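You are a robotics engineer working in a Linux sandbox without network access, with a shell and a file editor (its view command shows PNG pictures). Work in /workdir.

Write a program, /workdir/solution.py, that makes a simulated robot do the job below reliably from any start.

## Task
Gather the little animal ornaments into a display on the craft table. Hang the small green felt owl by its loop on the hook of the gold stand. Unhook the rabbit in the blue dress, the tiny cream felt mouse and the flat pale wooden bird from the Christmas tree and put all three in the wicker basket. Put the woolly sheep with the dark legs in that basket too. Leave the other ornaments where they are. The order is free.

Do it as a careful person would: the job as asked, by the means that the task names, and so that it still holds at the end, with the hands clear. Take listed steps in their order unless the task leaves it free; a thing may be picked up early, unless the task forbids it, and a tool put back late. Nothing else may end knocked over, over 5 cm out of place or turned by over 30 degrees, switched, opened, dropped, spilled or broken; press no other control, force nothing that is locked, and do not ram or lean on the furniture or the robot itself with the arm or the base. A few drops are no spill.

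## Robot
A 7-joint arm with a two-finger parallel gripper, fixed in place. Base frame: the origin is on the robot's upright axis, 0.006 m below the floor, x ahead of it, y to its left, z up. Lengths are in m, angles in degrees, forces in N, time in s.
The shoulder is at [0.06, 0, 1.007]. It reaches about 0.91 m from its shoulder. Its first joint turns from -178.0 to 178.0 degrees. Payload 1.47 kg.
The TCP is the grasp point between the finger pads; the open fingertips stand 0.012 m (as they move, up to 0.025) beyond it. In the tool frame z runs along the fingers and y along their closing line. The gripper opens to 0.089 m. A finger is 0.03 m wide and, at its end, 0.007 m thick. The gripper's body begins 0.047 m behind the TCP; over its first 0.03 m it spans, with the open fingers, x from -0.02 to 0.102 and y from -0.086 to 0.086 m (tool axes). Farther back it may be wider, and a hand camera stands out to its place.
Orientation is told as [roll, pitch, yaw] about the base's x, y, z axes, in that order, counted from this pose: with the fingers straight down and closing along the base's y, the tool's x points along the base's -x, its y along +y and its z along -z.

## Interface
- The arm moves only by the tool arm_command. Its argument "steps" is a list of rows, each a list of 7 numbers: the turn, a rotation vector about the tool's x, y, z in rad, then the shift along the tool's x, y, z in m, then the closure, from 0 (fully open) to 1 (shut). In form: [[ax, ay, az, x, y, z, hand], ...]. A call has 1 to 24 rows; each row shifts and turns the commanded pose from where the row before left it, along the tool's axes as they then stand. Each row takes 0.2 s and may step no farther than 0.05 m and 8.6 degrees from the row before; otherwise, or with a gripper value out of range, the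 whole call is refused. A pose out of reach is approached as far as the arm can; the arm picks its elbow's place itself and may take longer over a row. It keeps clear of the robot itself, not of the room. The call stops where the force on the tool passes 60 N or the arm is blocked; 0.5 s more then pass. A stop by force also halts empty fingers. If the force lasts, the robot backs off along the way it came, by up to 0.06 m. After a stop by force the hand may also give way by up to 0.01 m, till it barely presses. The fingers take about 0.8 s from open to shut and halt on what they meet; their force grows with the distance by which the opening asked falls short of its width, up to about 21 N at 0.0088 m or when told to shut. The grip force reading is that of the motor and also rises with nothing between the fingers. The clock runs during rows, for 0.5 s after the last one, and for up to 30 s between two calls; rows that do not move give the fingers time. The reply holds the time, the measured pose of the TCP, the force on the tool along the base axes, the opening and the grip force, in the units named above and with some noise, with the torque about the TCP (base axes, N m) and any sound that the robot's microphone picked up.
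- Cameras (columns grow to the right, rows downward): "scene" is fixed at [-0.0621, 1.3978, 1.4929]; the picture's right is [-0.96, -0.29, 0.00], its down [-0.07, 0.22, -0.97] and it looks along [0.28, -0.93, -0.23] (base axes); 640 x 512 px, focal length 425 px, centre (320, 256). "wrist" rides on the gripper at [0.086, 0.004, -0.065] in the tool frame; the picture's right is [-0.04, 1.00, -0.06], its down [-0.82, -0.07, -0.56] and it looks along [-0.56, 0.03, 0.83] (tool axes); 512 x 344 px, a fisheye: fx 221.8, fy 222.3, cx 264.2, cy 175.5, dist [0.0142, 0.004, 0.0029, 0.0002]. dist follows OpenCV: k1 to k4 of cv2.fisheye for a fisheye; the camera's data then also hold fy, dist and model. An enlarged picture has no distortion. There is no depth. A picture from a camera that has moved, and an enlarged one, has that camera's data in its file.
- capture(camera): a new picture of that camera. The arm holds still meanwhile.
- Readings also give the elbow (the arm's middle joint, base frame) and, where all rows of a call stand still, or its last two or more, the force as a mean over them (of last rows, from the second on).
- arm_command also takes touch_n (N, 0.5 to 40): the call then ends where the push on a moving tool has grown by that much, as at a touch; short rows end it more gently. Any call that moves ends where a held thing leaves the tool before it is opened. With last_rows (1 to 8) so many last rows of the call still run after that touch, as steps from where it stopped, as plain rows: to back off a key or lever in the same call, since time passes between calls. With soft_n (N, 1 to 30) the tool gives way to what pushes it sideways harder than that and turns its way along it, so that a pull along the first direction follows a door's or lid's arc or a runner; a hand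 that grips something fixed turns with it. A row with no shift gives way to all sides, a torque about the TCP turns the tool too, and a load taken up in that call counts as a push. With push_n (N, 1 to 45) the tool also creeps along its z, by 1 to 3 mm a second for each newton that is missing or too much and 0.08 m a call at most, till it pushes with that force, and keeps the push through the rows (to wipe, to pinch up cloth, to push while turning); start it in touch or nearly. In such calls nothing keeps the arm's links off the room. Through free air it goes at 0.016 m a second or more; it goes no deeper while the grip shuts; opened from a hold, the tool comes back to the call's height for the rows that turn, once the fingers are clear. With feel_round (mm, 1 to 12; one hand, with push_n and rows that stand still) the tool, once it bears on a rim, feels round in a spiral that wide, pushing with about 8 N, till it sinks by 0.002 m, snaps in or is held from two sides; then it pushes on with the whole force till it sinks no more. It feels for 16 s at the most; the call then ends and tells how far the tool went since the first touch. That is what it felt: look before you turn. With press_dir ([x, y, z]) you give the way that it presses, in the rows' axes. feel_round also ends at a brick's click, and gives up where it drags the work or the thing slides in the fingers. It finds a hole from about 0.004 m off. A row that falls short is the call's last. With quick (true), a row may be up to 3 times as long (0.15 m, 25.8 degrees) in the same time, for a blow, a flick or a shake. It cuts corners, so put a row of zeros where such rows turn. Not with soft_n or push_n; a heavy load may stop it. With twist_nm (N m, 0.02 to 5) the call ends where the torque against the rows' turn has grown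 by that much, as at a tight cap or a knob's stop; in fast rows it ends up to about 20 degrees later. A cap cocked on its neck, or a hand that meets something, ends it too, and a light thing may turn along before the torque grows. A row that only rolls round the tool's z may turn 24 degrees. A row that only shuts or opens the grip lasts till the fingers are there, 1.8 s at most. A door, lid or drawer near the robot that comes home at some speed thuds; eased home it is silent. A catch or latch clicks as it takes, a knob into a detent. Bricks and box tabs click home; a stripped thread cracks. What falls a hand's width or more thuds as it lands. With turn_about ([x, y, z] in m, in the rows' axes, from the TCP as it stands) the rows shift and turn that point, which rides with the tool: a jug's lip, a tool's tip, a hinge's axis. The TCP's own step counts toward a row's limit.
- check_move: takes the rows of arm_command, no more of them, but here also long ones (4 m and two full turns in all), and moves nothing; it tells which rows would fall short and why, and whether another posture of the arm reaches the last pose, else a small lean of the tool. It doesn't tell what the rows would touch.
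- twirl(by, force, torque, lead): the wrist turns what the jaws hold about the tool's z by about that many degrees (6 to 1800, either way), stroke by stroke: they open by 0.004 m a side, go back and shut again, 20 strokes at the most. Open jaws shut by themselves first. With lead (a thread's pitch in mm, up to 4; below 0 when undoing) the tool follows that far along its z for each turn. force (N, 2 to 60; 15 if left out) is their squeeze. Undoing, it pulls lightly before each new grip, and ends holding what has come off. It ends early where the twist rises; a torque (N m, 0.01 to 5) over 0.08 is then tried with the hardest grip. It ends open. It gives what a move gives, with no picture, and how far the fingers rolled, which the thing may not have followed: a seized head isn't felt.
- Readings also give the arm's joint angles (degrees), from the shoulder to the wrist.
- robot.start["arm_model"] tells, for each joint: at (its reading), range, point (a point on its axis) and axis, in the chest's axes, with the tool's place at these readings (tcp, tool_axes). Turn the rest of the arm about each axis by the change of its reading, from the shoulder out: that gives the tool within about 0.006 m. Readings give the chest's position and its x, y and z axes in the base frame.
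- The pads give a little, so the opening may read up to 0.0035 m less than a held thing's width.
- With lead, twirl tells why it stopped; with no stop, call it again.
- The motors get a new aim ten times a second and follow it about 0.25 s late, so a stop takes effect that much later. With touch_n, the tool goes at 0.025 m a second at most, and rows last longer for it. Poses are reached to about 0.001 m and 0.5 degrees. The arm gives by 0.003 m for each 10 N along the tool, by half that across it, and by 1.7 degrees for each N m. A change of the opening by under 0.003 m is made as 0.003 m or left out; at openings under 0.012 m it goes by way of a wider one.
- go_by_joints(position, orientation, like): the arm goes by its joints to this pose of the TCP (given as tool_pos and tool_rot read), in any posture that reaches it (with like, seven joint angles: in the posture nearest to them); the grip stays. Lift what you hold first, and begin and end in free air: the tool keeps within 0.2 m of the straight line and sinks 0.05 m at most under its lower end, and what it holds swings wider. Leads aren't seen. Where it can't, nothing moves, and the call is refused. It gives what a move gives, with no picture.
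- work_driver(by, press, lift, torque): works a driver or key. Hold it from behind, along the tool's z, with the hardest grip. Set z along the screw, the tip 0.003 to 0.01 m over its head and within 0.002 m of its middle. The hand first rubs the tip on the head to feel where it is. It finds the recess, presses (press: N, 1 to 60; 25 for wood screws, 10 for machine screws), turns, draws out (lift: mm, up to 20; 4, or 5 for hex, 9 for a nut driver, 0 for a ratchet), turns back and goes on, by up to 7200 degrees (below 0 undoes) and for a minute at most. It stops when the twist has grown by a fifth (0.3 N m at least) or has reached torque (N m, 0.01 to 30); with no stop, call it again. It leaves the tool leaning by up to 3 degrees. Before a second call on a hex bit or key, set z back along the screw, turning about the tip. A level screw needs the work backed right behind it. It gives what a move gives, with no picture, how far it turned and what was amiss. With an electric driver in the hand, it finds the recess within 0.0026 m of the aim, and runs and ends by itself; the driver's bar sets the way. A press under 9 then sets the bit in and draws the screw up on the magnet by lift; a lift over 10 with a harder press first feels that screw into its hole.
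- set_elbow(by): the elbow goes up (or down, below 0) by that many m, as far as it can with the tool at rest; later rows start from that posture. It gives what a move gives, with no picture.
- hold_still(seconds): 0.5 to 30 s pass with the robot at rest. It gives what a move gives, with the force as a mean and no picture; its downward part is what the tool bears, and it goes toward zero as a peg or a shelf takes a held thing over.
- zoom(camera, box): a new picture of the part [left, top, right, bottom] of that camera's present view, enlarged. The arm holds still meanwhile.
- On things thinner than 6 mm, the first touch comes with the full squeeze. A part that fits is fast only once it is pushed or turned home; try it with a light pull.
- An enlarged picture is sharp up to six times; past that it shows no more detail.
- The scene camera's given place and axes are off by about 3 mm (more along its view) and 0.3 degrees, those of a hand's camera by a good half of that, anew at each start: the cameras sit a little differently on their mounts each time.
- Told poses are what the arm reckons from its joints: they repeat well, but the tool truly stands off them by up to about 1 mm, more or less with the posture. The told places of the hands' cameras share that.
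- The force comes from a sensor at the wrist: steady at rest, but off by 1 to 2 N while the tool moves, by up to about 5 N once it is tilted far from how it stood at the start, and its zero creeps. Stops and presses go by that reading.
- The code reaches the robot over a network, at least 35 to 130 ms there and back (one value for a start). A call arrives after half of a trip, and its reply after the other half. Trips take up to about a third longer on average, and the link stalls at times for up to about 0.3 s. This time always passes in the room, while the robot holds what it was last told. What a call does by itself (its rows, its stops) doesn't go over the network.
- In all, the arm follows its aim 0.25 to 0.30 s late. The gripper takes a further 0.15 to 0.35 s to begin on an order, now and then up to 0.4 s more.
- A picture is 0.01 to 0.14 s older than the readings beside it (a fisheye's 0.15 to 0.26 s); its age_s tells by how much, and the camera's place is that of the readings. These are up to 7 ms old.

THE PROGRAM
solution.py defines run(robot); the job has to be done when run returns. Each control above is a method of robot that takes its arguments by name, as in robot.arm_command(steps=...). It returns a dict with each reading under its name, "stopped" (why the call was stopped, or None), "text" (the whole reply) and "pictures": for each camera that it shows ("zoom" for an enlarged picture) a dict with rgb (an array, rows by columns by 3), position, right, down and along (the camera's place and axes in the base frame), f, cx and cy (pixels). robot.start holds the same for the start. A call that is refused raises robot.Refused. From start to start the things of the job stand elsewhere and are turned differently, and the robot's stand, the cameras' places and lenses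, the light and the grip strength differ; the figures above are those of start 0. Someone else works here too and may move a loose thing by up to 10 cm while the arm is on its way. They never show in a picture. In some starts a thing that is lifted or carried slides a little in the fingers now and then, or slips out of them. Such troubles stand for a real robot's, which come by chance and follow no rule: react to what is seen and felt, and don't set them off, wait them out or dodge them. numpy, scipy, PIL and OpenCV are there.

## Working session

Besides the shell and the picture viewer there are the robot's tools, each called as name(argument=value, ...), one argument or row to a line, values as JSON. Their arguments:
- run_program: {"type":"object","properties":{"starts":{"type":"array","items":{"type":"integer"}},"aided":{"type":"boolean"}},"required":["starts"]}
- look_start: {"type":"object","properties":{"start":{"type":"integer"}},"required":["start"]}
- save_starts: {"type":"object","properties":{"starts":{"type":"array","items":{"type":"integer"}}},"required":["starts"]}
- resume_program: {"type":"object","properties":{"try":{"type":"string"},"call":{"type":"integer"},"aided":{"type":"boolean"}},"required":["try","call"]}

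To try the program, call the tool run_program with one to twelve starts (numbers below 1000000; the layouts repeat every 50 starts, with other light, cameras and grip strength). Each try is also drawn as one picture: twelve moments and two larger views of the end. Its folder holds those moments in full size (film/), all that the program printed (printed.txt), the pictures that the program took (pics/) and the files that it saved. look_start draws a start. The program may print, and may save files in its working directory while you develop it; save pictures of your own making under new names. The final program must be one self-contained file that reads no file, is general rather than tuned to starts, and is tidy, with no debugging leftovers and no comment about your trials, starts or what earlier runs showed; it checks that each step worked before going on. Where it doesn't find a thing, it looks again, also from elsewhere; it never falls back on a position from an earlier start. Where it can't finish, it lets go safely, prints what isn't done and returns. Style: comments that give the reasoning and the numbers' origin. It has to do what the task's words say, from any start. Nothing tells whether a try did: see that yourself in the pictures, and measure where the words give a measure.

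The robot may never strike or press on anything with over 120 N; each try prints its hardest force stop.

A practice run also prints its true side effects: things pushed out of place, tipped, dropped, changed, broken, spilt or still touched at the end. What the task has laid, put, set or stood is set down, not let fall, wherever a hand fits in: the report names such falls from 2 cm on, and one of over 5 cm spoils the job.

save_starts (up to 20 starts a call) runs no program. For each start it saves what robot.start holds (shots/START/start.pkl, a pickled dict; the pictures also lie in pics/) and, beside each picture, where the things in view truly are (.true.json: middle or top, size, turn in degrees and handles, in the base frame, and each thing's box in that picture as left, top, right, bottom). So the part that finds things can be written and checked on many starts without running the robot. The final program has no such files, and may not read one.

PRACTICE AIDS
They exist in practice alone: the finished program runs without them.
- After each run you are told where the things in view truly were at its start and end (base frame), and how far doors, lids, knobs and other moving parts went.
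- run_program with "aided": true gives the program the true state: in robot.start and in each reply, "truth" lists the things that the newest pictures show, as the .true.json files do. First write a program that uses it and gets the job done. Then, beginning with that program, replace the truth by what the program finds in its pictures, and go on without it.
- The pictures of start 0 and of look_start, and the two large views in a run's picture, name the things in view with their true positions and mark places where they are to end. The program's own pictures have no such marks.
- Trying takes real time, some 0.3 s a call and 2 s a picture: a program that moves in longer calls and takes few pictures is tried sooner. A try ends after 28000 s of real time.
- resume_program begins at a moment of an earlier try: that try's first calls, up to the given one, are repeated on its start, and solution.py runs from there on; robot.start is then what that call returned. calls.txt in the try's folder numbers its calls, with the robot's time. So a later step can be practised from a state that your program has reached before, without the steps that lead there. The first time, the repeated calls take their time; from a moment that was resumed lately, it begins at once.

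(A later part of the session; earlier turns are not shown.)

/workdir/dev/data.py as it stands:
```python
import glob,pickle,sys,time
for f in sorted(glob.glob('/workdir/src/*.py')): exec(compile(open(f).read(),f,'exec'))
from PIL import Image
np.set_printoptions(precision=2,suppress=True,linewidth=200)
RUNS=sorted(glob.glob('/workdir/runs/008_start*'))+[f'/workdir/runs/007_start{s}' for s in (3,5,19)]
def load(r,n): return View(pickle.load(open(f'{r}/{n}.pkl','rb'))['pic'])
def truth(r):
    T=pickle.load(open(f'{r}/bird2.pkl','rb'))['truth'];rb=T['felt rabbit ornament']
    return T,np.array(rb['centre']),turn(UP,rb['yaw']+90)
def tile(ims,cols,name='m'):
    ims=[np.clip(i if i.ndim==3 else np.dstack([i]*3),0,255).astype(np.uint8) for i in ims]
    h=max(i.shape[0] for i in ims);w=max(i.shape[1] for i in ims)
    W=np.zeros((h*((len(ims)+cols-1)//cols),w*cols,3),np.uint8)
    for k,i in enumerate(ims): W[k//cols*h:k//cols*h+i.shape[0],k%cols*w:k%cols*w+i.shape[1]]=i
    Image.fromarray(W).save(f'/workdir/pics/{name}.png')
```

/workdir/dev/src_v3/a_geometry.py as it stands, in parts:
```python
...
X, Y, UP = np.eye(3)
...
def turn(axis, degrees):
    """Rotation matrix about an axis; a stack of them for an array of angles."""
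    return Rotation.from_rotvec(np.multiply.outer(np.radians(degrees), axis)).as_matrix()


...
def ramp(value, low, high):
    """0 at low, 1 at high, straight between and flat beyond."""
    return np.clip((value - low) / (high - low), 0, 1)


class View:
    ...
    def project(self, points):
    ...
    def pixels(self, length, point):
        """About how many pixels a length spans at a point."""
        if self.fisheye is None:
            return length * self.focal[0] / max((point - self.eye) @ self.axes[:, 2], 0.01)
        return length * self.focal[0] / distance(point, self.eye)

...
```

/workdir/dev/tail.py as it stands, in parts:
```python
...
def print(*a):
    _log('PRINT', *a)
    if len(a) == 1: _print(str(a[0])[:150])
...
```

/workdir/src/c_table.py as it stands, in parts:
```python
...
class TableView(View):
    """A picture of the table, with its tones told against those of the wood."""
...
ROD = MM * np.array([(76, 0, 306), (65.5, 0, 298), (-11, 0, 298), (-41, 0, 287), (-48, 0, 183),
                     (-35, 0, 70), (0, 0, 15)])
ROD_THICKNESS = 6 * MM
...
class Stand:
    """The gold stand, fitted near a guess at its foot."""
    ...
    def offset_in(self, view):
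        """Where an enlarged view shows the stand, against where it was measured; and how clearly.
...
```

View /workdir/pics/m.png

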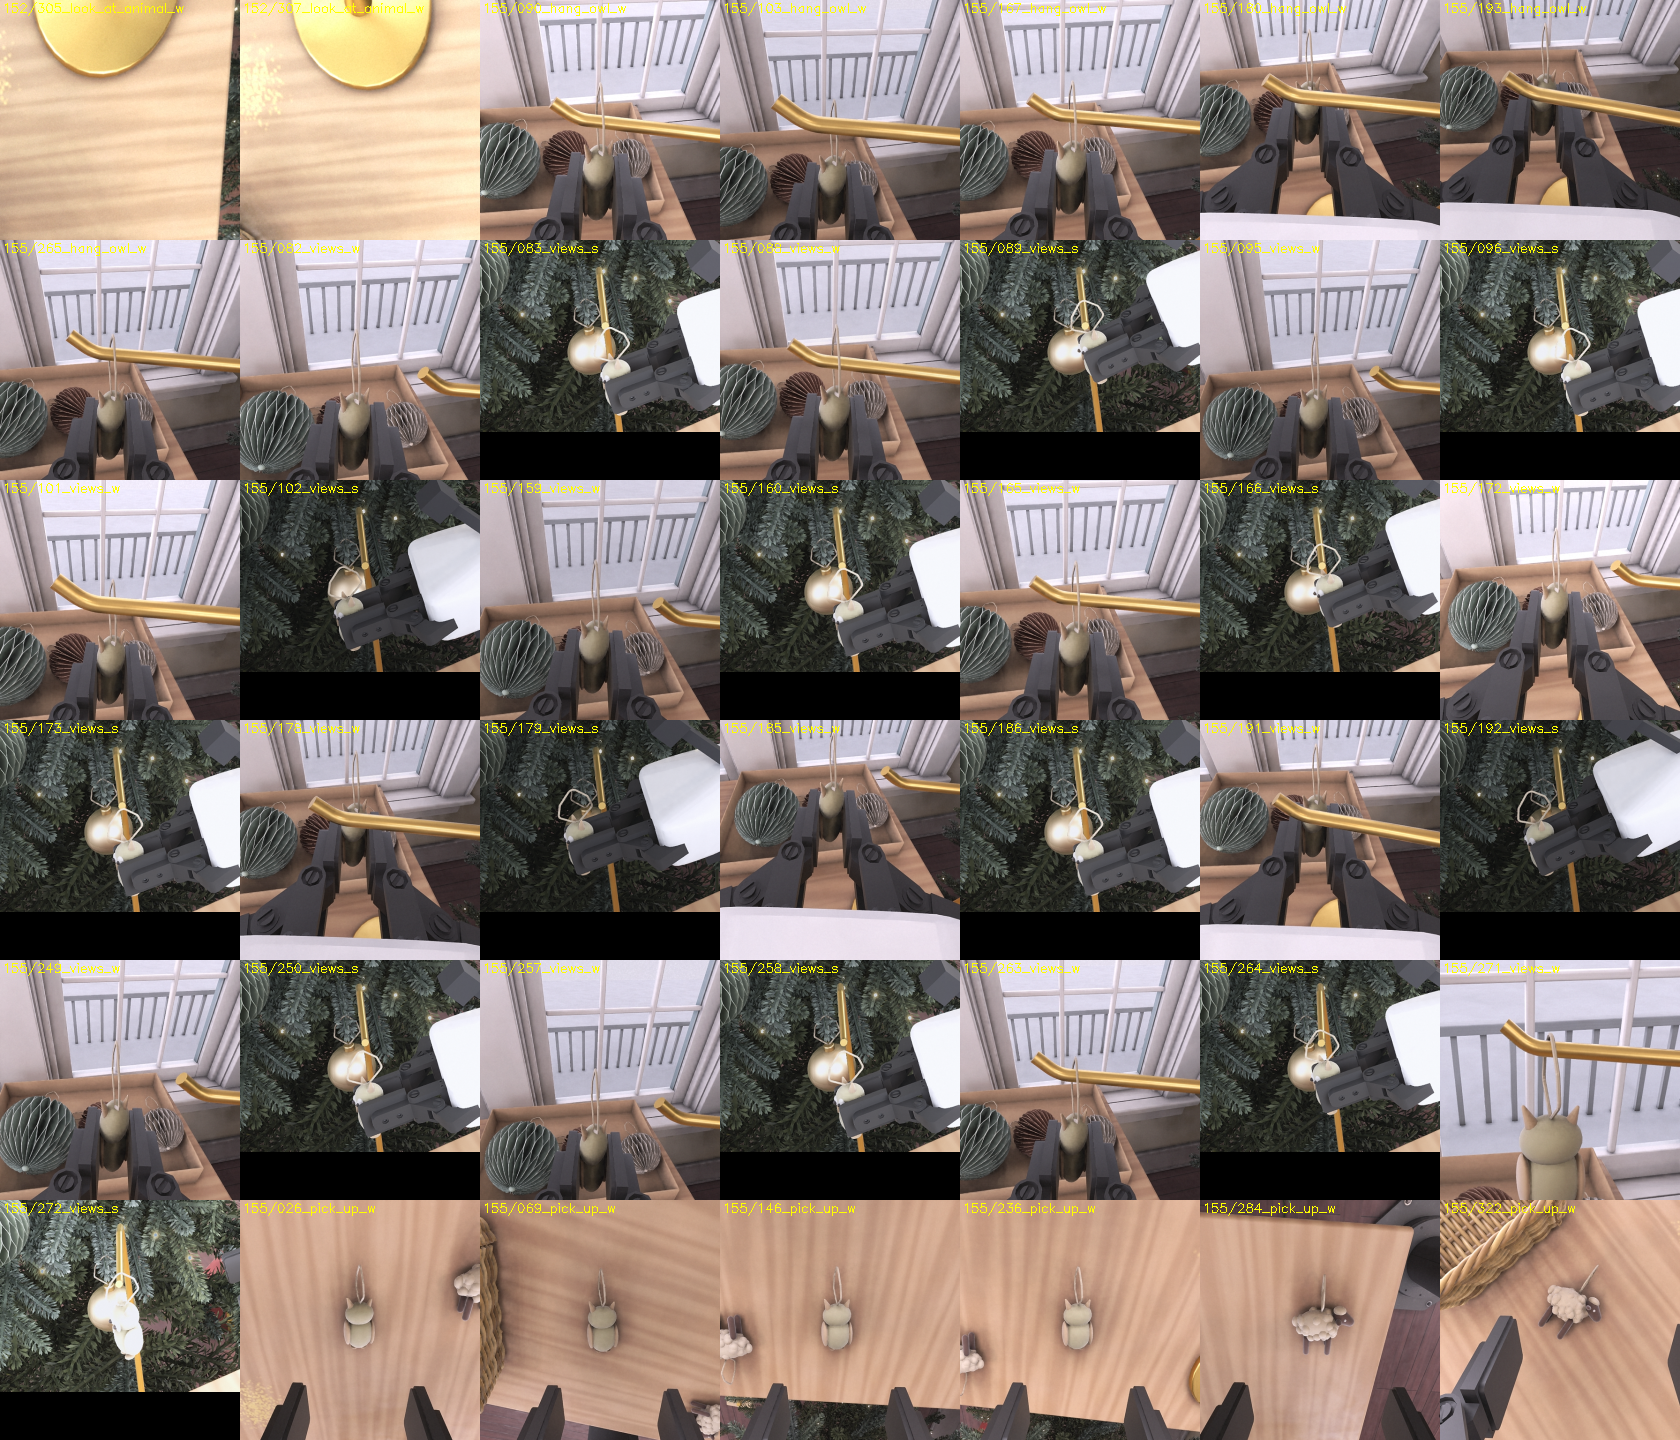

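```bash
cd /workdir/dev; cat t_off.py | head -30; grep -h 'PRINT scene' ../runs/0[23]*/log.txt | awk '{print}' | sed 's/  */ /g' | cut -c12-45 | tr '\n' ';'; cat > t_off2.py <<'E'
from data import *
import re
def cases(pat):
  for r in sorted(glob.glob('/workdir/runs/'+pat)):
    L=open(r+'/log.txt').read().split('\n');n=0
    for l in L:
        if re.match(r'\d+ ',l): n=int(l.split()[0])
        if 'FIT Stand' in l:
            f=glob.glob(r+f'/{n+2:03d}_hang_owl_s.pkl')
            if not f: continue
            s=Stand.__new__(Stand);s.foot,s.out,s.tip,s.bend=[np.array(x.split(),float) for x in re.findall(r'\[(.*?)\]',l)];s.yaw=float(re.search(r'yaw=(\S+)',l)[1])
            yield r[-12:],s,TableView(pickle.load(open(f[0],'rb'))['pic']);break
if __name__=='__main__':
  ims=[]
  for name,s,view in cases('0[23][2-5]_start*[05]5'):
        width = view.pixels(ROD_THICKNESS, s.tip)
        corners = view.project(s.foot + ROD @ turn(UP, s.yaw).T)
        rod = cv2.polylines(np.zeros_like(view.gold), [np.int32(corners)], False, 1, round(width))
        gold = ramp(view.gold - np.median(view.gold), 0.1, 0.4)
        print(name,s.offset_in(view),width)
        ims+=[view.rgb,np.dstack([gold,rod,rod])*255]
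  tile(ims,2)
E
python3 t_off2.py
```

```text
from data import *
ims=[]
for r in sorted(glob.glob('/workdir/runs/01[17]_*')):
    fs=sorted(glob.glob(r+'/*look_at_stand*.pkl'))
    if not fs: continue
    D=[pickle.load(open(f,'rb')) for f in fs];h=D[-1]['truth']['display stand hook']
    foot=np.array(h['top'])-0.043*heading(h['yaw']-90)-0.301*UP
    st=Stand([TableView(d['pic']) for d in D],foot)
    v=TableView(pickle.load(open(glob.glob(r+'/*hang_owl_s.pkl')[0],'rb'))['pic'])
    o,c=st.offset_in(v);print(r[14:],'err',(st.foot-foot)*1000,'off',o*1000,round(c,2))
    im=v.rgb.copy();cv2.polylines(im,[np.int32(v.project(st.foot+o+ROD@turn(UP,st.yaw).T))],False,(255,0,0),1);ims.append(cv2.resize(im,None,fx=.6,fy=.6,interpolation=cv2.INTER_AREA))
tile(ims,5)
 [-0.006 -0.002 0.003] 0.965484201; [ 0.002 -0.001 -0.002] 0.72381186; [ 0. -0.001 0.002] 0.709112048149; [-0. -0. 0.001] 0.746589958667755; [ 0. -0.001 0.002] 0.697751343250; [ 0.001 -0.001 0. ] 0.69394826889; [-0.001 -0.002 0.001] 0.878257393; [ 0. -0. 0.001] 0.878499627113342; [-0. 0. -0.001] 0.879484891891479; [ 0.001 0.003 -0.003] 0.884482145; [-0.001 -0. -0.002] 0.87883138656; [ 0.001 0.002 -0.004] 0.727568805; [-0. 0.002 -0.003] 0.734463214874; [-0. 0.001 -0.001] 0.739083886146; [-0.001 0. -0.001] 0.705988347530; [-0.001 0.001 -0.003] 0.695758700; [-0.006 -0.002 0.002] 0.959308445; [ 0.002 0.001 -0.002] 0.696337938; [-0.006 -0.002 0.002] 0.959600269; [ 0. 0.001 -0.002] 0.735874116420; [-0.007 -0.003 0.003] 0.966184914; [-0.007 -0.006 0.003] 0.832137346; [-0.006 -0.005 0.003] 0.833116769; [ 0.002 -0.002 0.006] 0.843842566; [ 0.002 -0.002 0.005] 0.845270216; [ 0.001 0. -0.001] 0.964035272598; [-0. 0.002 -0.003] 0.914133310317; [-0.004 -0.001 0.002] 0.873596966; [-0.003 0. -0.004] 0.858162045478; [-0.003 0. 0.002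] 0.8259470462799; [-0.001 0.001 -0.002] 0.836410284; [ 0.002 -0. 0. ] 0.82442229986190; [ 0.002 -0.001 0.002] 0.824387907; [-0. 0.001 -0.002] 0.837893605232; [ 0.003 -0.002 0.002] 0.816859722; [-0.004 -0.004 0.003] 0.910775959; [-0.004 -0.005 0.006] 0.918632686; [-0.004 -0.004 0.003] 0.915213525; [-0.003 -0.004 0.005] 0.923487544; [-0.003 -0.004 0.005] 0.923687875; [ 0.002 0.004 -0.007] 0.793236434; [-0. -0.005 0.01 ] 0.827917575836; [ 0. -0.005 0.009] 0.829584360122; [ 0.001 -0.004 0.009] 0.814754247; [ 0. -0.004 0.009] 0.817240834236; [-0.002 -0.006 0.01 ] 0.827578306; [-0.009 0.001 0.009] 0.8371973037; [-0.002 0.001 -0.005] 0.977123498; [ 0.008 -0. 0.003] 0.962759017944; [-0. -0.004 0.009] 0.841758131980; [0.002 0.001 0.004] 0.94280940294; [-0.003 -0. -0.003] 0.83728486299; [-0.006 -0.003 0.001] 0.843383848; [-0.004 -0.002 0. ] 0.84369552135; [-0.007 0. 0.002] 0.8078168034553; [ 0. -0.001 0.003] 0.823396265506; [-0.002 -0.004 0.005] 0.917439877; [ 0.001 0.003 -0.006] 0.800975084; [ 0.004 0.001 -0.004] 0.833414852; [-0.001 0. 0.001] 0.8200555443763; [ 0.001 0.001 -0.002] 0.816166162; [0.003 0.001 0.002] 0.80653846263; [ 0. 0.005 -0.008] 0.832905232906; [ 0.002 -0.001 0.006] 0.816692173; [-0. 0.002 0.007] 0.6582231521606; [0. 0.002 0.007] 0.67264825105667; [0.001 0.002 0.006] 0.65112829208; [-0.005 0.003 0.008] 0.6568280458; [0.002 0.002 0.006] 0.64986926317; [-0.004 -0.007 0.011] 0.845439672; [-0.004 -0.006 0.008] 0.833432614; [-0.002 -0.003 0.006] 0.838544368; [-0.001 -0.003 0.006] 0.830114126; [-0.002 -0.005 0.009] 0.814341723; [-0.001 -0.004 0.008] 0.825828015; [-0.004 -0.003 0.004] 0.842822134; [ 0.001 0.001 -0.002] 0.832394421; [ 0.006 -0.001 0.008] 0.793099641; [ 0.002 -0.001 0.005] 0.818705499; [-0.002 0. -0.002] 0.971628308296; [0.005 0.001 0.004] 0.72878032922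; [ 0. -0. 0.] 0.8289775848388672; [ 0.003 0.01 -0.022] 0.8001385927; [ 0.001 0.011 -0.022] 0.866264522; [ 0.001 0.011 -0.022] 0.854364454; [ 0.004 -0.005 0.003] 0.737265169; [-0.004 -0. 0.001] 0.832138478755; [-0.002 0. 0. ] 0.977342009544372; [0.005 0.001 0.005] 0.75149220228;/022_start55 (array([-0.01, -0.  ,  0.  ]), 0.959153413772583) 19.10063225865701
/023_start55 (array([-0.01, -0.  ,  0.  ]), 0.9607903957366943) 19.10063225865701
/024_start55 (array([-0.01, -0.  ,  0.  ]), 0.9640470743179321) 19.08538713242914
034_start155 (array([ 0.  ,  0.01, -0.02]), 0.7931433916091919) 19.281386290986003
```

View /workdir/pics/m.png

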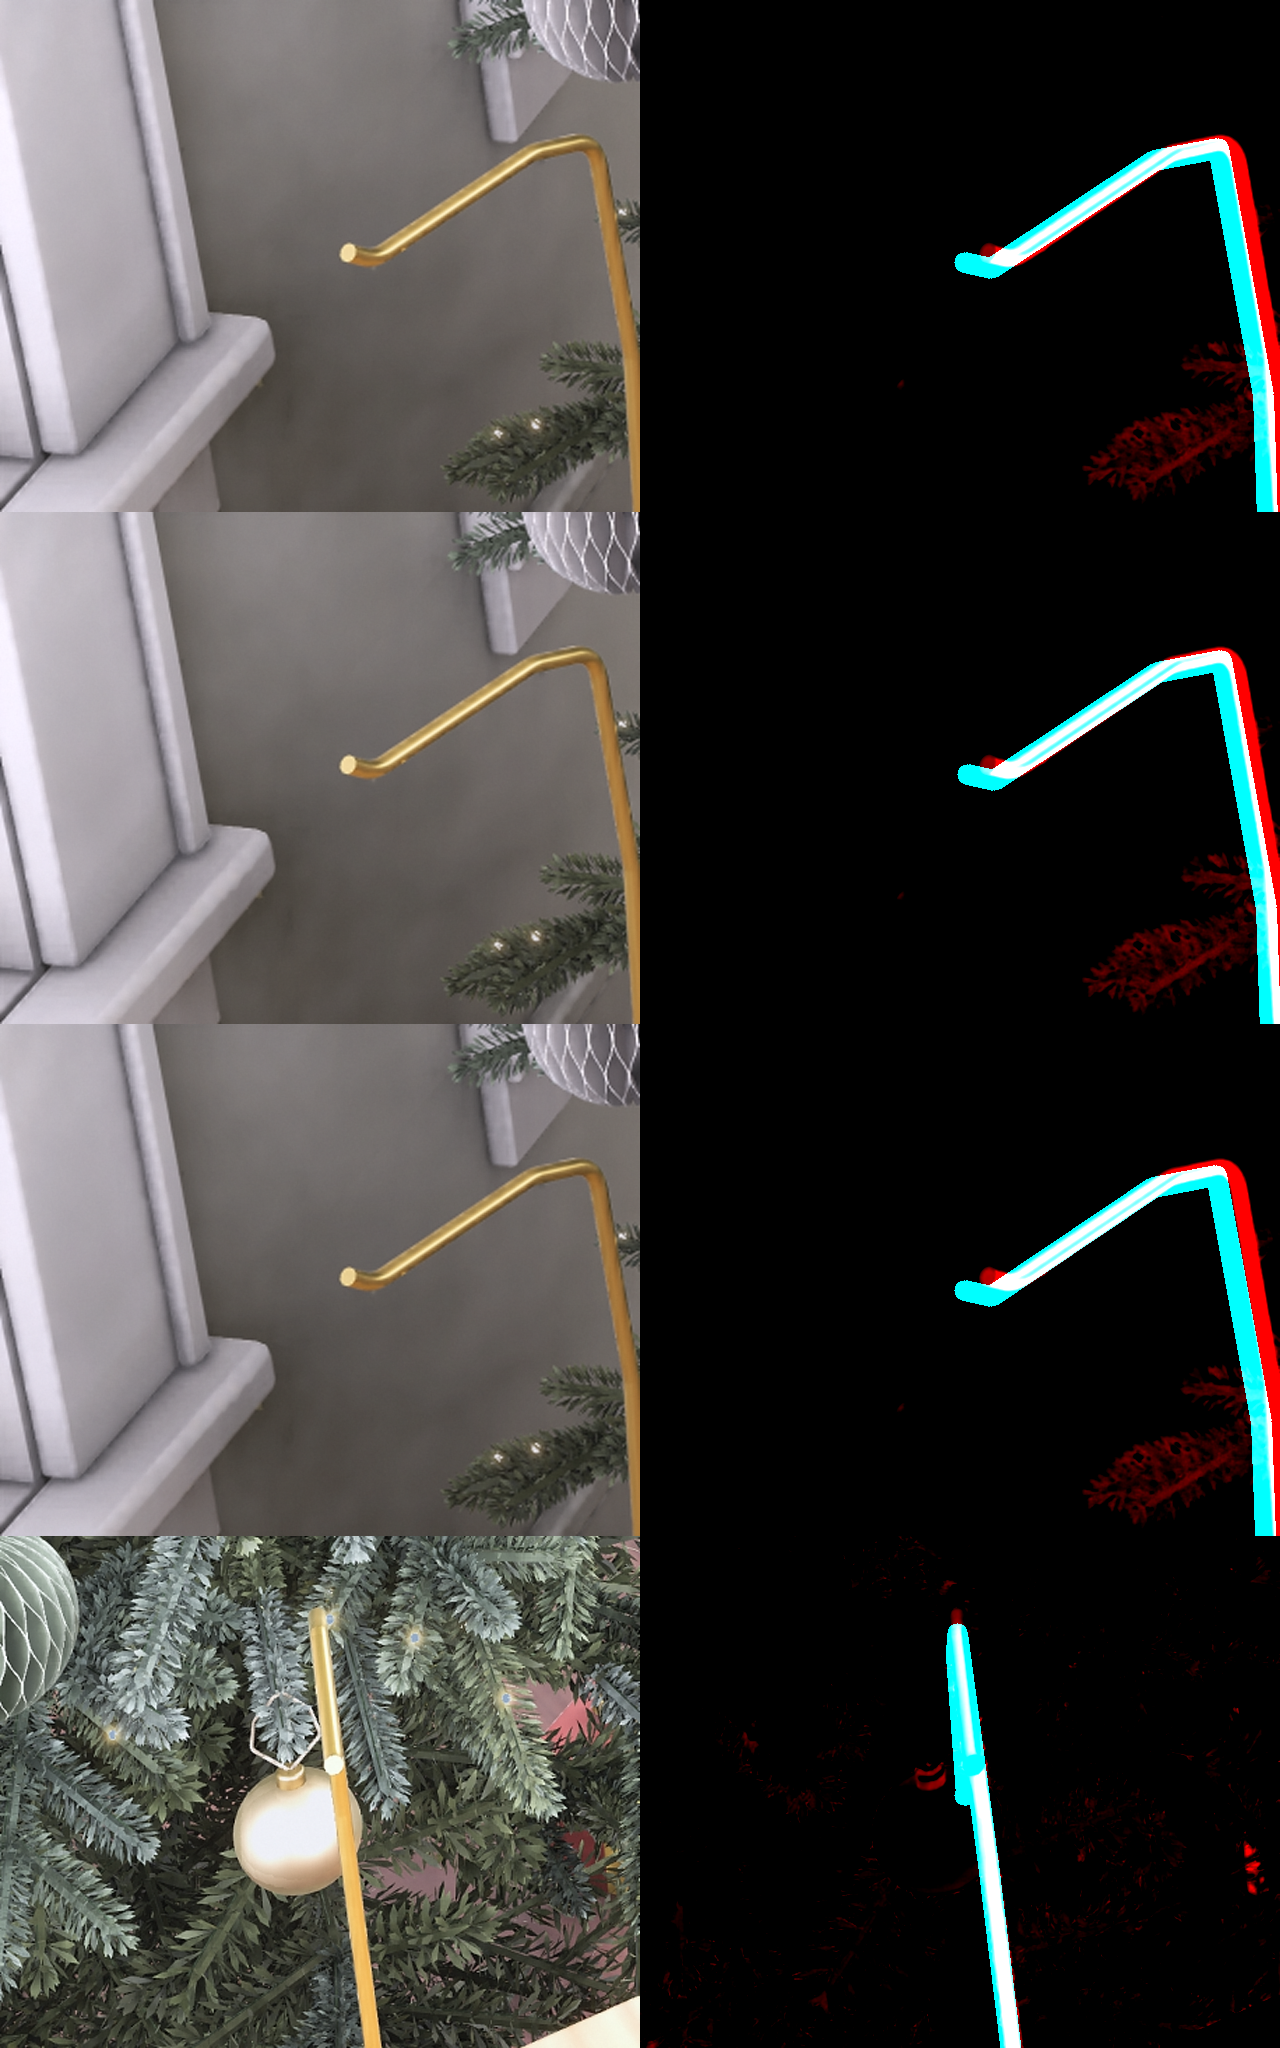

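```bash
cd /workdir && ls && wc -l src/*.py && cat src/a_geometry.py src/b_tree.py
```

```text
build.sh
dev
dump.py
pics
runs
shots
solution.py
src
start0
  151 src/a_geometry.py
  165 src/b_tree.py
  217 src/c_table.py
   72 src/d_owl.py
  188 src/e_arm.py
  142 src/f_room.py
  498 src/g_job.py
 1433 total
from typing import NamedTuple

import cv2
import numpy as np
from scipy.spatial import KDTree
from scipy.spatial.transform import Rotation

# ----------------------------------------------------------------------------
# Geometry
# ----------------------------------------------------------------------------

X, Y, UP = np.eye(3)
MM = 0.001


def unit(v):
    v = np.asarray(v, float)
    return v / np.linalg.norm(v, axis=-1, keepdims=True)


def level(v):
    """The horizontal part of a vector."""
    return np.asarray(v, float) * [1, 1, 0]


def heading(degrees):
    a = np.radians(degrees)
    return np.stack([np.cos(a), np.sin(a), np.zeros_like(a)], -1)


def bearing(v):
    return float(np.degrees(np.arctan2(v[1], v[0])))


def wrap(degrees, period=360):
    return (degrees + period / 2) % period - period / 2


def turn(axis, degrees):
    """Rotation matrix about an axis; a stack of them for an array of angles."""
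    return Rotation.from_rotvec(np.multiply.outer(np.radians(degrees), axis)).as_matrix()


def angle_between(R0, R1):
    return float(np.degrees(Rotation.from_matrix(R0.T @ R1).magnitude()))


def distance(a, b):
    return float(np.linalg.norm(np.subtract(a, b)))


def along_polyline(corners, spacing):
    """Evenly spread points on a polyline, and its direction at each."""
    points, directions = [], []
    for a, b in zip(corners[:-1], corners[1:]):
        n = max(1, round(distance(a, b) / spacing))
        points += [a + (b - a) * (i + 0.5) / n for i in range(n)]
        directions += [unit(b - a)] * n
    return np.array(points), np.array(directions)


def placed(points, positions, rotations):
    """Model points (m, 3) under each of n poses: (n, m, 3)."""
    return positions[:, None] + points @ np.swapaxes(rotations, -1, -2)


def grid(*axes):
    """All combinations of the given values, one a row."""
    return np.stack(np.meshgrid(*axes, indexing="ij"), -1).reshape(-1, len(axes))


def climb(score, guess, spread, rounds=10, samples=300):
    """Maximise score (rows of parameters -> values) near a guess by a shrinking random search."""
    random = np.random.default_rng(0)
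    elite = np.atleast_2d(np.asarray(guess, float))
    for shrink in np.geomspace(1, 0.05, rounds):
        parents = elite[random.integers(len(elite), size=samples)]
        tried = np.vstack([elite, parents + random.normal(size=parents.shape) * spread * shrink])
        values = score(tried)
        elite = tried[np.argsort(-values)[:8]]
    return elite[0], float(values.max())


def best_apart(points, values, spacing, count):
    """Indices of the highest values whose points keep a spacing from each other."""
    values, chosen = np.array(values, float), []
    while len(chosen) < count and np.isfinite(values).any():
        chosen.append(int(np.argmax(values)))
        values[np.linalg.norm(points - points[chosen[-1]], axis=1) < spacing] = -np.inf
    return chosen


# ----------------------------------------------------------------------------
# Pictures
# ----------------------------------------------------------------------------


def blur(image, sigma):
    return cv2.GaussianBlur(np.asarray(image, np.float32), (0, 0), sigma)


def ramp(value, low, high):
    """0 at low, 1 at high, straight between and flat beyond."""
    return np.clip((value - low) / (high - low), 0, 1)


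class View:
    """A picture with its camera's data."""

    def __init__(self, picture):
        self.rgb = np.asarray(picture["rgb"], np.float32)
        self.eye = np.array(picture["position"], float)
        self.axes = np.column_stack([picture["right"], picture["down"], picture["along"]])
        self.focal = np.array([picture["f"], picture.get("fy", picture["f"])])
        self.centre = np.array([picture["cx"], picture["cy"]])
        self.fisheye = picture["dist"] if picture.get("model") == "fisheye" else None
        self.size = np.array(self.rgb.shape[1::-1])

    def project(self, points):
        d = (points - self.eye) @ self.axes
        if self.fisheye is None:
            scale = 1 / np.maximum(d[..., 2], 1e-6)
        else:
            off_axis = np.maximum(np.hypot(d[..., 0], d[..., 1]), 1e-9)
            angle = np.arctan2(off_axis, d[..., 2])
            scale = angle * np.polyval([*self.fisheye[::-1], 1], angle**2) / off_axis
        return self.centre + self.focal * d[..., :2] * scale[..., None]

    def pixels(self, length, point):
        """About how many pixels a length spans at a point."""
        if self.fisheye is None:
            return length * self.focal[0] / max((point - self.eye) @ self.axes[:, 2], 0.01)
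        return length * self.focal[0] / distance(point, self.eye)

    def sample(self, image, points, outside=0.0):
        """The values that an image of this view has where the points show."""
        # Pixel middles lie at half steps; OpenCV takes maps of limited width, hence the folding.
        uv = (self.project(points) - 0.5).reshape(-1, 2).astype(np.float32)
        folded = np.pad(uv, ((0, -len(uv) % 1024), (0, 0))).reshape(-1, 1024, 2)
        values = cv2.remap(np.asarray(image, np.float32), folded, None, cv2.INTER_LINEAR,
                           borderValue=(outside,) * 4)
        return values.reshape(-1, *image.shape[2:])[:len(uv)].reshape(points.shape[:-1] + image.shape[2:])

    def tones(self, sigma=0.7):
        """Brightness, redness (R over G) and yellowness (G over B) as logarithms.

        Exposure and colour cast then only add constants, which drop out against a reference
        in the same picture.
        """
        r, g, b = np.moveaxis(np.log(blur(self.rgb, sigma) + 8), -1, 0)
        return np.dstack([(r + g + b) / 3, r - g, g - b])


# ----------------------------------------------------------------------------
# Seeing the ornaments on the tree
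# ----------------------------------------------------------------------------
# Shapes are the things' own dimensions, measured on pictures rectified to scale. An ornament's
# frame has its origin at the knot, where the loop meets the body: z runs up through the loop,
# y across it and x through its opening.

# All ornaments have the same stiff loop, 28 mm wide and 35 mm tall, of 1.8 mm cord.
LOOP = MM * np.array([(0, 0, 0), (0, 14, 12), (0, 12.5, 23), (0, 2, 34), (0, -2, 34),
                      (0, -12.5, 23), (0, -14, 12), (0, 0, 0)])
LOOP_MIDDLE = 17 * MM * UP
CORD = 1.8 * MM

# The round animals as (height, radius) in mm, from head to hem.
PROFILES = {
    "rabbit": [(-27, 7.5), (-34, 11), (-41, 9.5), (-50, 13), (-70, 17.5), (-88, 20.5),
               (-100, 19), (-108, 14)],
    "mouse": [(-3, 5.5), (-8, 5.2), (-13.5, 4), (-18, 5.5), (-28, 7.2), (-33, 5)],
}
# The bird is a plate; its outline as (across, height) in mm, from the knot by tail and beak.
BIRD_OUTLINE = MM * np.array([(0, 0), (-16, -9), (-29, -30), (14, -29), (32, -14), (15, -12), (0, 0)])


class TreeView(View):
    """A picture of the tree, with maps of what stands out from the needles."""

    def __init__(self, picture):
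        super().__init__(picture)
        self.pale = self.stands_out(0)
        cream, blue = (ramp(cv2.morphologyEx(image, cv2.MORPH_OPEN, np.ones((3, 3))), 0.35, 0.7)
                       for image in (self.pale, self.stands_out(2)))
        self.solid = {"mouse": cream, "bird": cream, "rabbit": blue}

    def stands_out(self, channel):
        """How far red (0) or blue (2) rises over that of the needles, which fill most of the picture.

        Brightness counts as well as hue, since overexposure may bleach the ornaments' own colours.
        """
        rgb = blur(self.rgb, 0.7)
        own, green = rgb[..., channel], rgb[..., 1]
        needles = own < np.percentile(own, 70)
        rise = own + 1.5 * np.minimum(own - green * own[needles].mean() / green[needles].mean(), 20)
        rise = np.where(own > 235, np.maximum(rise, own), rise)
        dull, bright = np.percentile(rise, [40, 99])
        return (rise - dull) / (bright - dull)


def foliage_bearing(view):
    """The mean bearing of the needles around eye level: nothing else is so dark, coarse and green."""
    brightness, redness, _ = np.moveaxis(view.tones(), -1, 0)
    coarseness = blur(np.abs(brightness - blur(brightness, 2)), 4)
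    rays = grid(bearing(view.axes[:, 2]) + np.arange(-50, 51), np.linspace(-0.35, 0.1, 20))
    points = view.eye + heading(rays[:, 0]) + rays[:, 1:] * UP
    brightness, redness, coarseness = (view.sample(blur(m, 2), points) for m in (brightness, redness, coarseness))
    # The brightest things in view, walls or window, tell what white looks like.
    white = brightness > np.percentile(brightness, 90)
    needles = ((brightness < brightness[white].mean() - 0.4) & (redness < np.median(redness[white]) + 0.02)
               & (coarseness > 0.025))
    return float(np.median(rays[needles, 0])) if needles.mean() > 0.05 else None


def line_contrast(view, image, points, directions, thickness):
    """How much an image is higher on a thin line than on the higher of its two sides."""
    aside = 1.1 * thickness * unit(np.cross(points - view.eye, directions) + 1e-9)
    beside = np.maximum(view.sample(image, points + aside), view.sample(image, points - aside))
    return view.sample(image, points) - beside


def hanging_loop_score(views, knots, yaws):
    """Evidence for a loop over each knot. Needles hide its top, so only the lower part counts."""
    points, directions = along_polyline(LOOP, 3 * MM)
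    lower = (points[:, 2] > 2 * MM) & (points[:, 2] < 23 * MM)
    R = turn(UP, yaws)
    points, directions = placed(points[lower], knots, R), placed(directions[lower], 0 * knots, R)
    return np.mean([ramp(line_contrast(v, v.pale, points, directions, CORD), 0, 0.35).mean(1)
                    for v in views], 0)


def outline_samples(kind):
    """Points (across, height) just inside and just outside an ornament's outline."""
    if kind == "bird":
        edge, directions = along_polyline(BIRD_OUTLINE, 7 * MM)
        middle = edge.mean(0)
        inside = np.vstack([middle + 0.8 * (edge - middle), middle + 0.4 * (edge[::3] - middle)])
        return inside, edge + 5 * MM * directions[:, ::-1] * [1, -1]
    heights, radii = MM * np.array(PROFILES[kind][::-1]).T
    h = np.linspace(heights[0], heights[-1], 10)
    r = np.interp(h, heights, radii)
    margin = 2 * MM + 0.15 * radii.max()
    inside = np.vstack([np.column_stack([k * r, h]) for k in (-0.75, 0, 0.75)])
    outside = np.vstack([np.column_stack([k * (r + margin), h]) for k in (-1, 1)])
    # Nothing hangs under the feet, which reach a fifth of the body's length below the hem.
    under = [(k * radii[0], 1.25 * heights[0]) for k in (-1, -0.3, 0.3, 1)]
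    return inside, np.vstack([outside, under])


def body_score(views, kind, knots, yaws=None):
    """Pale inside the outline in every view and dark around it: 1 at best.

    The round animals show every view the same outline; the bird's plate faces along its yaw.
    """
    inside, outside = outline_samples(kind)
    filled, around = [], []
    for view in views:
        across = heading(yaws + 90) if kind == "bird" else unit(np.cross(knots - view.eye, UP))
        for samples, values in ((inside, filled), (outside, around)):
            points = knots[:, None] + samples[:, :1] * across[:, None] + samples[:, 1:] * UP
            values.append(view.sample(view.solid[kind], points))
    # The two worst views count: a thin plate may be missed by the one that sees it edge on.
    return np.sort(filled, 0)[:2].mean((0, 2)) - np.mean(around, (0, 2))


class Hanging:
    """An ornament on its twig, fitted near a guess at its knot."""

    def __init__(self, views, kind, knot, reach):
        self.kind = kind
        yaws = np.arange(0.0, 360, 15)

        def body(rows):
            return body_score(views, kind, rows[:, :3], rows[:, 3])

        def loop(rows):
            return hanging_loop_score(views, rows[:, :3], rows[:, 4])

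        # The body's broad peak leads to the loop's sharp one.
        rough, _ = climb(body, [[*knot, yaw] for yaw in yaws], [reach] * 3 + [10], rounds=6)
        steps = MM * np.arange(-6, 6.1, 1.5)
        rows = np.append(rough, 0) + grid(steps, steps, steps[1:-1], [0], yaws[:12])
        rows = rows[np.argsort(-loop(rows))[:300]]
        rows = rows[np.argsort(-loop(rows) - body(rows))[:8]]
        best, _ = climb(lambda r: body(r) + loop(r), rows, [1.5 * MM] * 3 + [8, 8], rounds=6)
        self.knot, self.plate_yaw, self.loop_yaw = best[:3], best[3], best[4]
        self.body, self.loop = float(body(best[None])[0]), float(loop(best[None])[0])


def pale_places(views, kind, middle):
    """Points within 0.25 m of a place that have an ornament's colour in every view."""
    steps = np.arange(-0.25, 0.25, 4 * MM, dtype=np.float32)
    places = grid(steps, steps, steps) + middle.astype(np.float32)
    for view in views:
        # A wall or a window is pale too, but has no needles near it. The map is widened so
        # that nothing thin falls between the points.
        pale = cv2.dilate(view.solid[kind] * (blur(view.solid[kind], 20) < 0.9), np.ones((3, 5)))
        if len(places):
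            places = places[view.sample(pale, places) > 0.5]
    return places


def hanging_candidates(views, kind, middle):
    """The likeliest ornaments of a kind around a place, best first."""
    places = pale_places(views, kind, middle)
    if not len(places):
        return []
    knots = places - outline_samples(kind)[0][:, 1].mean() * UP
    scores = np.full(len(knots), -np.inf)
    for part in np.array_split(np.arange(len(knots)), len(knots) // 5000 + 1):
        for yaw in np.arange(0.0, 360, 15) if kind == "bird" else [0.0]:
            tried = body_score(views, kind, knots[part], np.full(len(part), yaw))
            scores[part] = np.maximum(scores[part], tried)
    fits = [Hanging(views, kind, knots[i], 4 * MM) for i in best_apart(knots, scores, 0.025, 6)]
    # A loop tells an ornament from a gap in the needles, but a clear one no better than a faint one.
    return sorted(fits, key=lambda fit: -fit.body - 0.3 * min(fit.loop, 0.45))
```

```bash
cd /workdir && cat src/c_table.py
```

```text
# ----------------------------------------------------------------------------
# Seeing the things on the table
# ----------------------------------------------------------------------------


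class TableView(View):
    """A picture of the table, with its tones told against those of the wood."""

    def __init__(self, picture):
        super().__init__(picture)
        # The table top is by far the largest bright, warm surface in view. Warmth is capped, or the
        # gold foot would outshine it; the lowest rows show the hand.
        red, _, blue = np.moveaxis(blur(self.rgb, 2), -1, 0)
        warmth = np.minimum(1.3 * red - blue, 0.55 * red)
        warmth[-len(warmth) // 5:] = 0
        tones = self.tones()
        coarseness = np.log(blur(np.abs(tones[..., 0] - blur(tones[..., 0], 1.2)), 2) + 0.002)
        tones = np.dstack([tones, coarseness])
        tones -= np.median(tones[warmth > 0.7 * np.percentile(warmth, 95)], 0)
        self.gold = tones[..., 2]
        # A tint is brightness, redness, yellowness and coarseness, scaled to a like spread on bare wood.
        self.tint = tones * np.float32([0.2, 1, 1, 0.08])
        self.wood = np.abs(blur(self.tint[..., :3], 1)).max(2) < 0.07


def table_places(height, spacing):
    """A level grid over what the arm reaches ahead of it and to its sides."""
    places = grid(np.arange(-0.25, 1.05, spacing), np.arange(-1, 1, spacing), [height])
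    return places[np.abs(np.linalg.norm(places[:, :2], axis=1) - 0.66) < 0.39]


def table_height(views):
    """The height at which the wood's grain and outline agree between the views."""
    details = []
    for view in views:
        bright = cv2.erode(np.uint8(view.tint[..., 0] > -0.07), np.ones((7, 7)))
        detail = (blur(view.tint, 0.7) - blur(view.tint, 3)) * [3, 1, 1, 0]
        details.append(np.clip(detail, -0.02, 0.02) * (bright * (blur(view.wood, 15) > 0.4))[..., None])

    def agreement(height):
        seen = np.array([v.sample(d, table_places(height, 4 * MM)) for v, d in zip(views, details)])
        return (seen.sum(0)**2).sum() / ((seen**2).sum() + 1e-9)

    rough = max(np.arange(0.6, 0.95, 8 * MM), key=agreement)
    return float(max(rough + MM * np.arange(-8, 9), key=agreement))


class Pattern:
    """How a thing looks from above: patches of tint, with a margin of bare wood around them.

    Each patch is (x, y, half length, half width) in mm and a tint. `height` is that of its widest
    outline over the table; `squareness` is 2 for ellipses and more for rounded boxes.
    """

    def __init__(self, patches, height, spacing, squareness=2):
        self.height = height
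        self.hue = np.multiply(patches[0][1], [0, 1, 1, 1])  # what is left of its main tint in any shade
        self.radius = MM * min(patches[0][0][2:])
        steps = spacing * np.arange(-40, 41)
        points = grid(steps, steps, [0]) @ turn(UP, 17)  # askew, so no row runs along an edge
        tints, used = np.zeros((len(points), 4)), np.zeros(len(points), bool)
        for patch, tint in patches:
            offsets, halves = points[:, :2] - MM * np.array(patch[:2]), MM * np.array(patch[2:])
            tints[np.linalg.norm(offsets / halves, squareness, axis=1) < 1] = tint
            used |= np.linalg.norm(offsets / (halves + 3 * spacing), squareness, axis=1) < 1
        self.points, self.inside = points[used], tints[used].any(1)
        self.middle, self.length = self.points[self.inside].mean(0), np.ptp(self.points[self.inside], axis=0).max()
        sides = (unit(self.points - self.middle + 1e-9) @ heading(np.arange(0.0, 360, 20)).T > 0.9)
        sides[self.inside] = False
        self.sides = np.float32(sides / sides.sum(0))  # weights that average the margin sector by sector
        # Tints far outside the pattern's own belong to the floor or the tree, and must not dominate.
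        slack = 0.3 * np.ptp(tints, axis=0)
        self.lowest, self.highest = np.float32([tints.min(0) - slack, tints.max(0) + slack])
        self.slopes = np.float32(np.linalg.qr(self.points + UP)[0])
        self.tints = self.evened(np.float32(tints[used]))

    def evened(self, tints):
        """Tints without their mean and without any steady slope, such as the edge of a shadow gives."""
        return tints - self.slopes @ (self.slopes.T @ tints)

    def spill(self, tints):
        """How far the hue goes on past the outline on its worst side: about 1 on the tip of a larger thing."""
        hue = tints @ np.float32(self.hue)
        sides = hue @ self.sides
        wood = np.median(sides, 1)
        return (sides.max(1) - wood) / np.maximum(hue[:, self.inside].mean(1) - wood, 1e-6)

    def likeness(self, views, positions, rotations):
        """Correlation with the pictures, 1 at best; contrasts as faint as the grain count little."""
        points, values = placed(self.points, positions, rotations), []
        for view in views:
            tints = view.sample(view.tint, points)
            seen = self.evened(np.clip(tints, self.lowest, self.highest))
            spread = np.sqrt(((seen**2).mean((1, 2)) + 0.015**2) * (self.tints**2).mean())
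            # Wicker and gold share their hue with the floor beyond the table's edge.
            doubt = 0.4 * ramp(self.spill(tints), 0.8, 1.2) if self.hue[2] < 0 else 0
            values.append((seen * self.tints).mean((1, 2)) / spread * (1 - doubt))
        # The two best views count: the hand or the basket may hide a thing from the others.
        return np.sort(values, 0)[-2:].mean(0)


# Tints as measured against the wood. The animals lie with the knot at the origin and the loop along x.
GREEN_FELT, WING = (0.06, -0.13, -0.02, 0), (0.05, -0.07, -0.04, 0)
WOOL, DARK_FELT = (0.08, -0.10, -0.08, 0), (-0.07, 0, -0.15, 0)
CREAM, BLUE_FELT = (0.04, -0.09, -0.13, 0), (0.04, -0.2, -0.26, 0)
WICKER, GOLD = (-0.03, 0, 0.09, 0.09), (0, -0.05, 0.25, 0)
PATTERNS = {
    "owl": Pattern([((-33, 0, 17.5, 12), GREEN_FELT), ((-11.5, 0, 11, 13.7), GREEN_FELT),
                    ((-31, 13.5, 13, 3), WING), ((-31, -13.5, 13, 3), WING)], 15 * MM, 2.5 * MM),
    "sheep": Pattern([((-17, 4, 16, 23), WOOL), ((-13, 25, 5, 5), WOOL), ((-11, -21, 6, 9), DARK_FELT),
                      ((-41, -6, 9, 3.5), DARK_FELT), ((-41, 16, 9, 3.5), DARK_FELT)], 15 * MM, 3 * MM),
    "mouse": Pattern([((-25, 0, 12, 7), CREAM), ((-5, 0, 7, 5.5), CREAM)], 10 * MM, 2 * MM),
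    "bird": Pattern([((-20, 0, 10, 22), CREAM), ((-10, -2, 8, 10), CREAM), ((-25, -19, 5, 8), CREAM),
                     ((-17, 22, 4, 8), CREAM)], 4 * MM, 2.5 * MM),
    "rabbit": Pattern([((-84, 0, 25, 21), BLUE_FELT), ((-62, 0, 19, 16), BLUE_FELT), ((-33, 0, 10, 11), CREAM),
                       ((-12, 0, 12, 7), CREAM), ((-119, 0, 10, 9), CREAM)], 20 * MM, 4 * MM),
    "basket": Pattern([((0, 0, 134, 97), WICKER)], 88 * MM, 9 * MM, squareness=7),
    "foot": Pattern([((0, 0, 58, 58), GOLD)], 6 * MM, 6 * MM),
}


class Lying(NamedTuple):
    likeness: float
    middle: np.ndarray
    yaw: float
    origin: np.ndarray


def fit_lying(views, kind, middle):
    """A thing near a guess at its middle, fitted both ways round: the likelier way first."""
    pattern = PATTERNS[kind]

    def pose(rows):
        # The last parameter's sign tells which side is up.
        R = turn(UP, rows[:, 3]) @ turn(X, 180 * (rows[:, 4] < 0))
        return rows[:, :3] - R @ pattern.middle, R

    def score(rows):
        return pattern.likeness(views, *pose(rows))

    # Only several views can tell the height.
    reach, rise = 0.12 * pattern.length, 4 * MM if len(views) > 1 else 0
    rows = np.append(middle, [0, 0]) + grid([0], [0], [0], np.arange(0, 360, 20), [-1, 1])
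    rough, _ = climb(score, rows, [reach, reach, rise, 10, 0], rounds=4, samples=150)
    fits = []
    for yaw in rough[3], rough[3] + 180:
        sides = [climb(score, [*rough[:3], yaw, side], [reach / 2, reach / 2, rise, 5, 0], rounds=5, samples=50)
                 for side in (-1, 1)]
        best, likeness = max(sides, key=lambda side: side[1])
        fits.append(Lying(likeness, best[:3], best[3], pose(best[None])[0][0]))
    return sorted(fits, key=lambda fit: -fit.likeness)


def lying_candidates(views, kind, table, near=None):
    """The likeliest things of a kind on the table, or within a shove of a place on it; best first."""
    pattern = PATTERNS[kind]
    places = table_places(table + pattern.height, max(5 * MM, pattern.radius / 6))
    if near is not None:
        places = places[np.linalg.norm(level(places - near), axis=1) < 0.14]
    ring = pattern.radius * heading(np.arange(0.0, 360, 30))
    inner, outer = places[:, None] + 0.6 * ring[::3], places[:, None] + ring * (1.3 + 0.02 / pattern.radius)
    # A cheap first sieve: the right hue in the middle, and wood rather than that hue around it.
    merits = []
    for view in views:
        hue = np.clip(view.tint @ pattern.hue / (pattern.hue @ pattern.hue), 0, 0.8)
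        merits.append((view.sample(hue, inner).mean(1) - view.sample(hue, outer).mean(1))
                      * np.sqrt(view.sample(view.wood, outer).mean(1)))
    chosen = best_apart(places, np.sort(merits, 0)[-2:].mean(0), 0.03 + pattern.radius, 6 if near is None else 3)
    fits = [fit_lying(views, kind, places[i])[0] for i in chosen]
    return sorted(fits, key=lambda fit: -fit.likeness)


# The stand's 6 mm rod from its upturned tip down to the middle of its foot, with the hook along x.
ROD = MM * np.array([(76, 0, 306), (65.5, 0, 298), (-11, 0, 298), (-41, 0, 287), (-48, 0, 183),
                     (-35, 0, 70), (0, 0, 15)])
ROD_THICKNESS = 6 * MM


def rod_score(views, feet, yaws):
    """The share of the stand's upper half that shows as a line yellower than what lies behind it."""
    points, directions = along_polyline(ROD[:5], 6 * MM)
    R = turn(UP, yaws)
    points, directions = placed(points, feet, R), placed(directions, 0 * feet, R)
    return np.mean([np.tanh(line_contrast(v, v.gold, points, directions, 0.7 * ROD_THICKNESS) / 0.15)
                    .clip(0).mean(1) for v in views], 0)


class Stand:
    """The gold stand, fitted near a guess at its foot."""

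    def __init__(self, views, foot):
        def score(rows):
            return rod_score(views, rows[:, :3], rows[:, 3])

        steps = MM * np.arange(-16, 17, 4)
        rows = np.append(foot, 0) + grid(steps, steps, steps[3:-3], np.arange(0, 360, 5))
        best, self.score = climb(score, rows[np.argsort(-score(rows))[:8]], [3 * MM] * 3 + [3])
        self.foot, self.yaw = best[:3], best[3]
        self.out = heading(self.yaw)
        self.tip, self.bend = self.foot + ROD[:2] @ turn(UP, self.yaw).T

    def offset_in(self, view):
        """Where an enlarged view shows the stand, against where it was measured; and how clearly.

        The whole outline is matched, ends and all: seen along its hook, the stand is one straight line.
        """
        width = view.pixels(ROD_THICKNESS, self.tip)
        corners = view.project(self.foot + ROD @ turn(UP, self.yaw).T)
        rod = cv2.polylines(np.zeros_like(view.gold), [np.int32(corners)], False, 1, round(width))
        gold = ramp(view.gold - np.median(view.gold), 0.1, 0.4)
        rod, gold = (blur(image, 0.2 * width) - blur(image, width) for image in (rod, gold))
        margin = round(4 * width)  # three times the fixed camera's usual error
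        match = cv2.matchTemplate(gold, rod[margin:-margin, margin:-margin], cv2.TM_CCORR_NORMED)
        _, clarity, _, corner = cv2.minMaxLoc(match)
        return view.axes[:, :2] @ np.subtract(corner, margin) * ROD_THICKNESS / width, clarity
```

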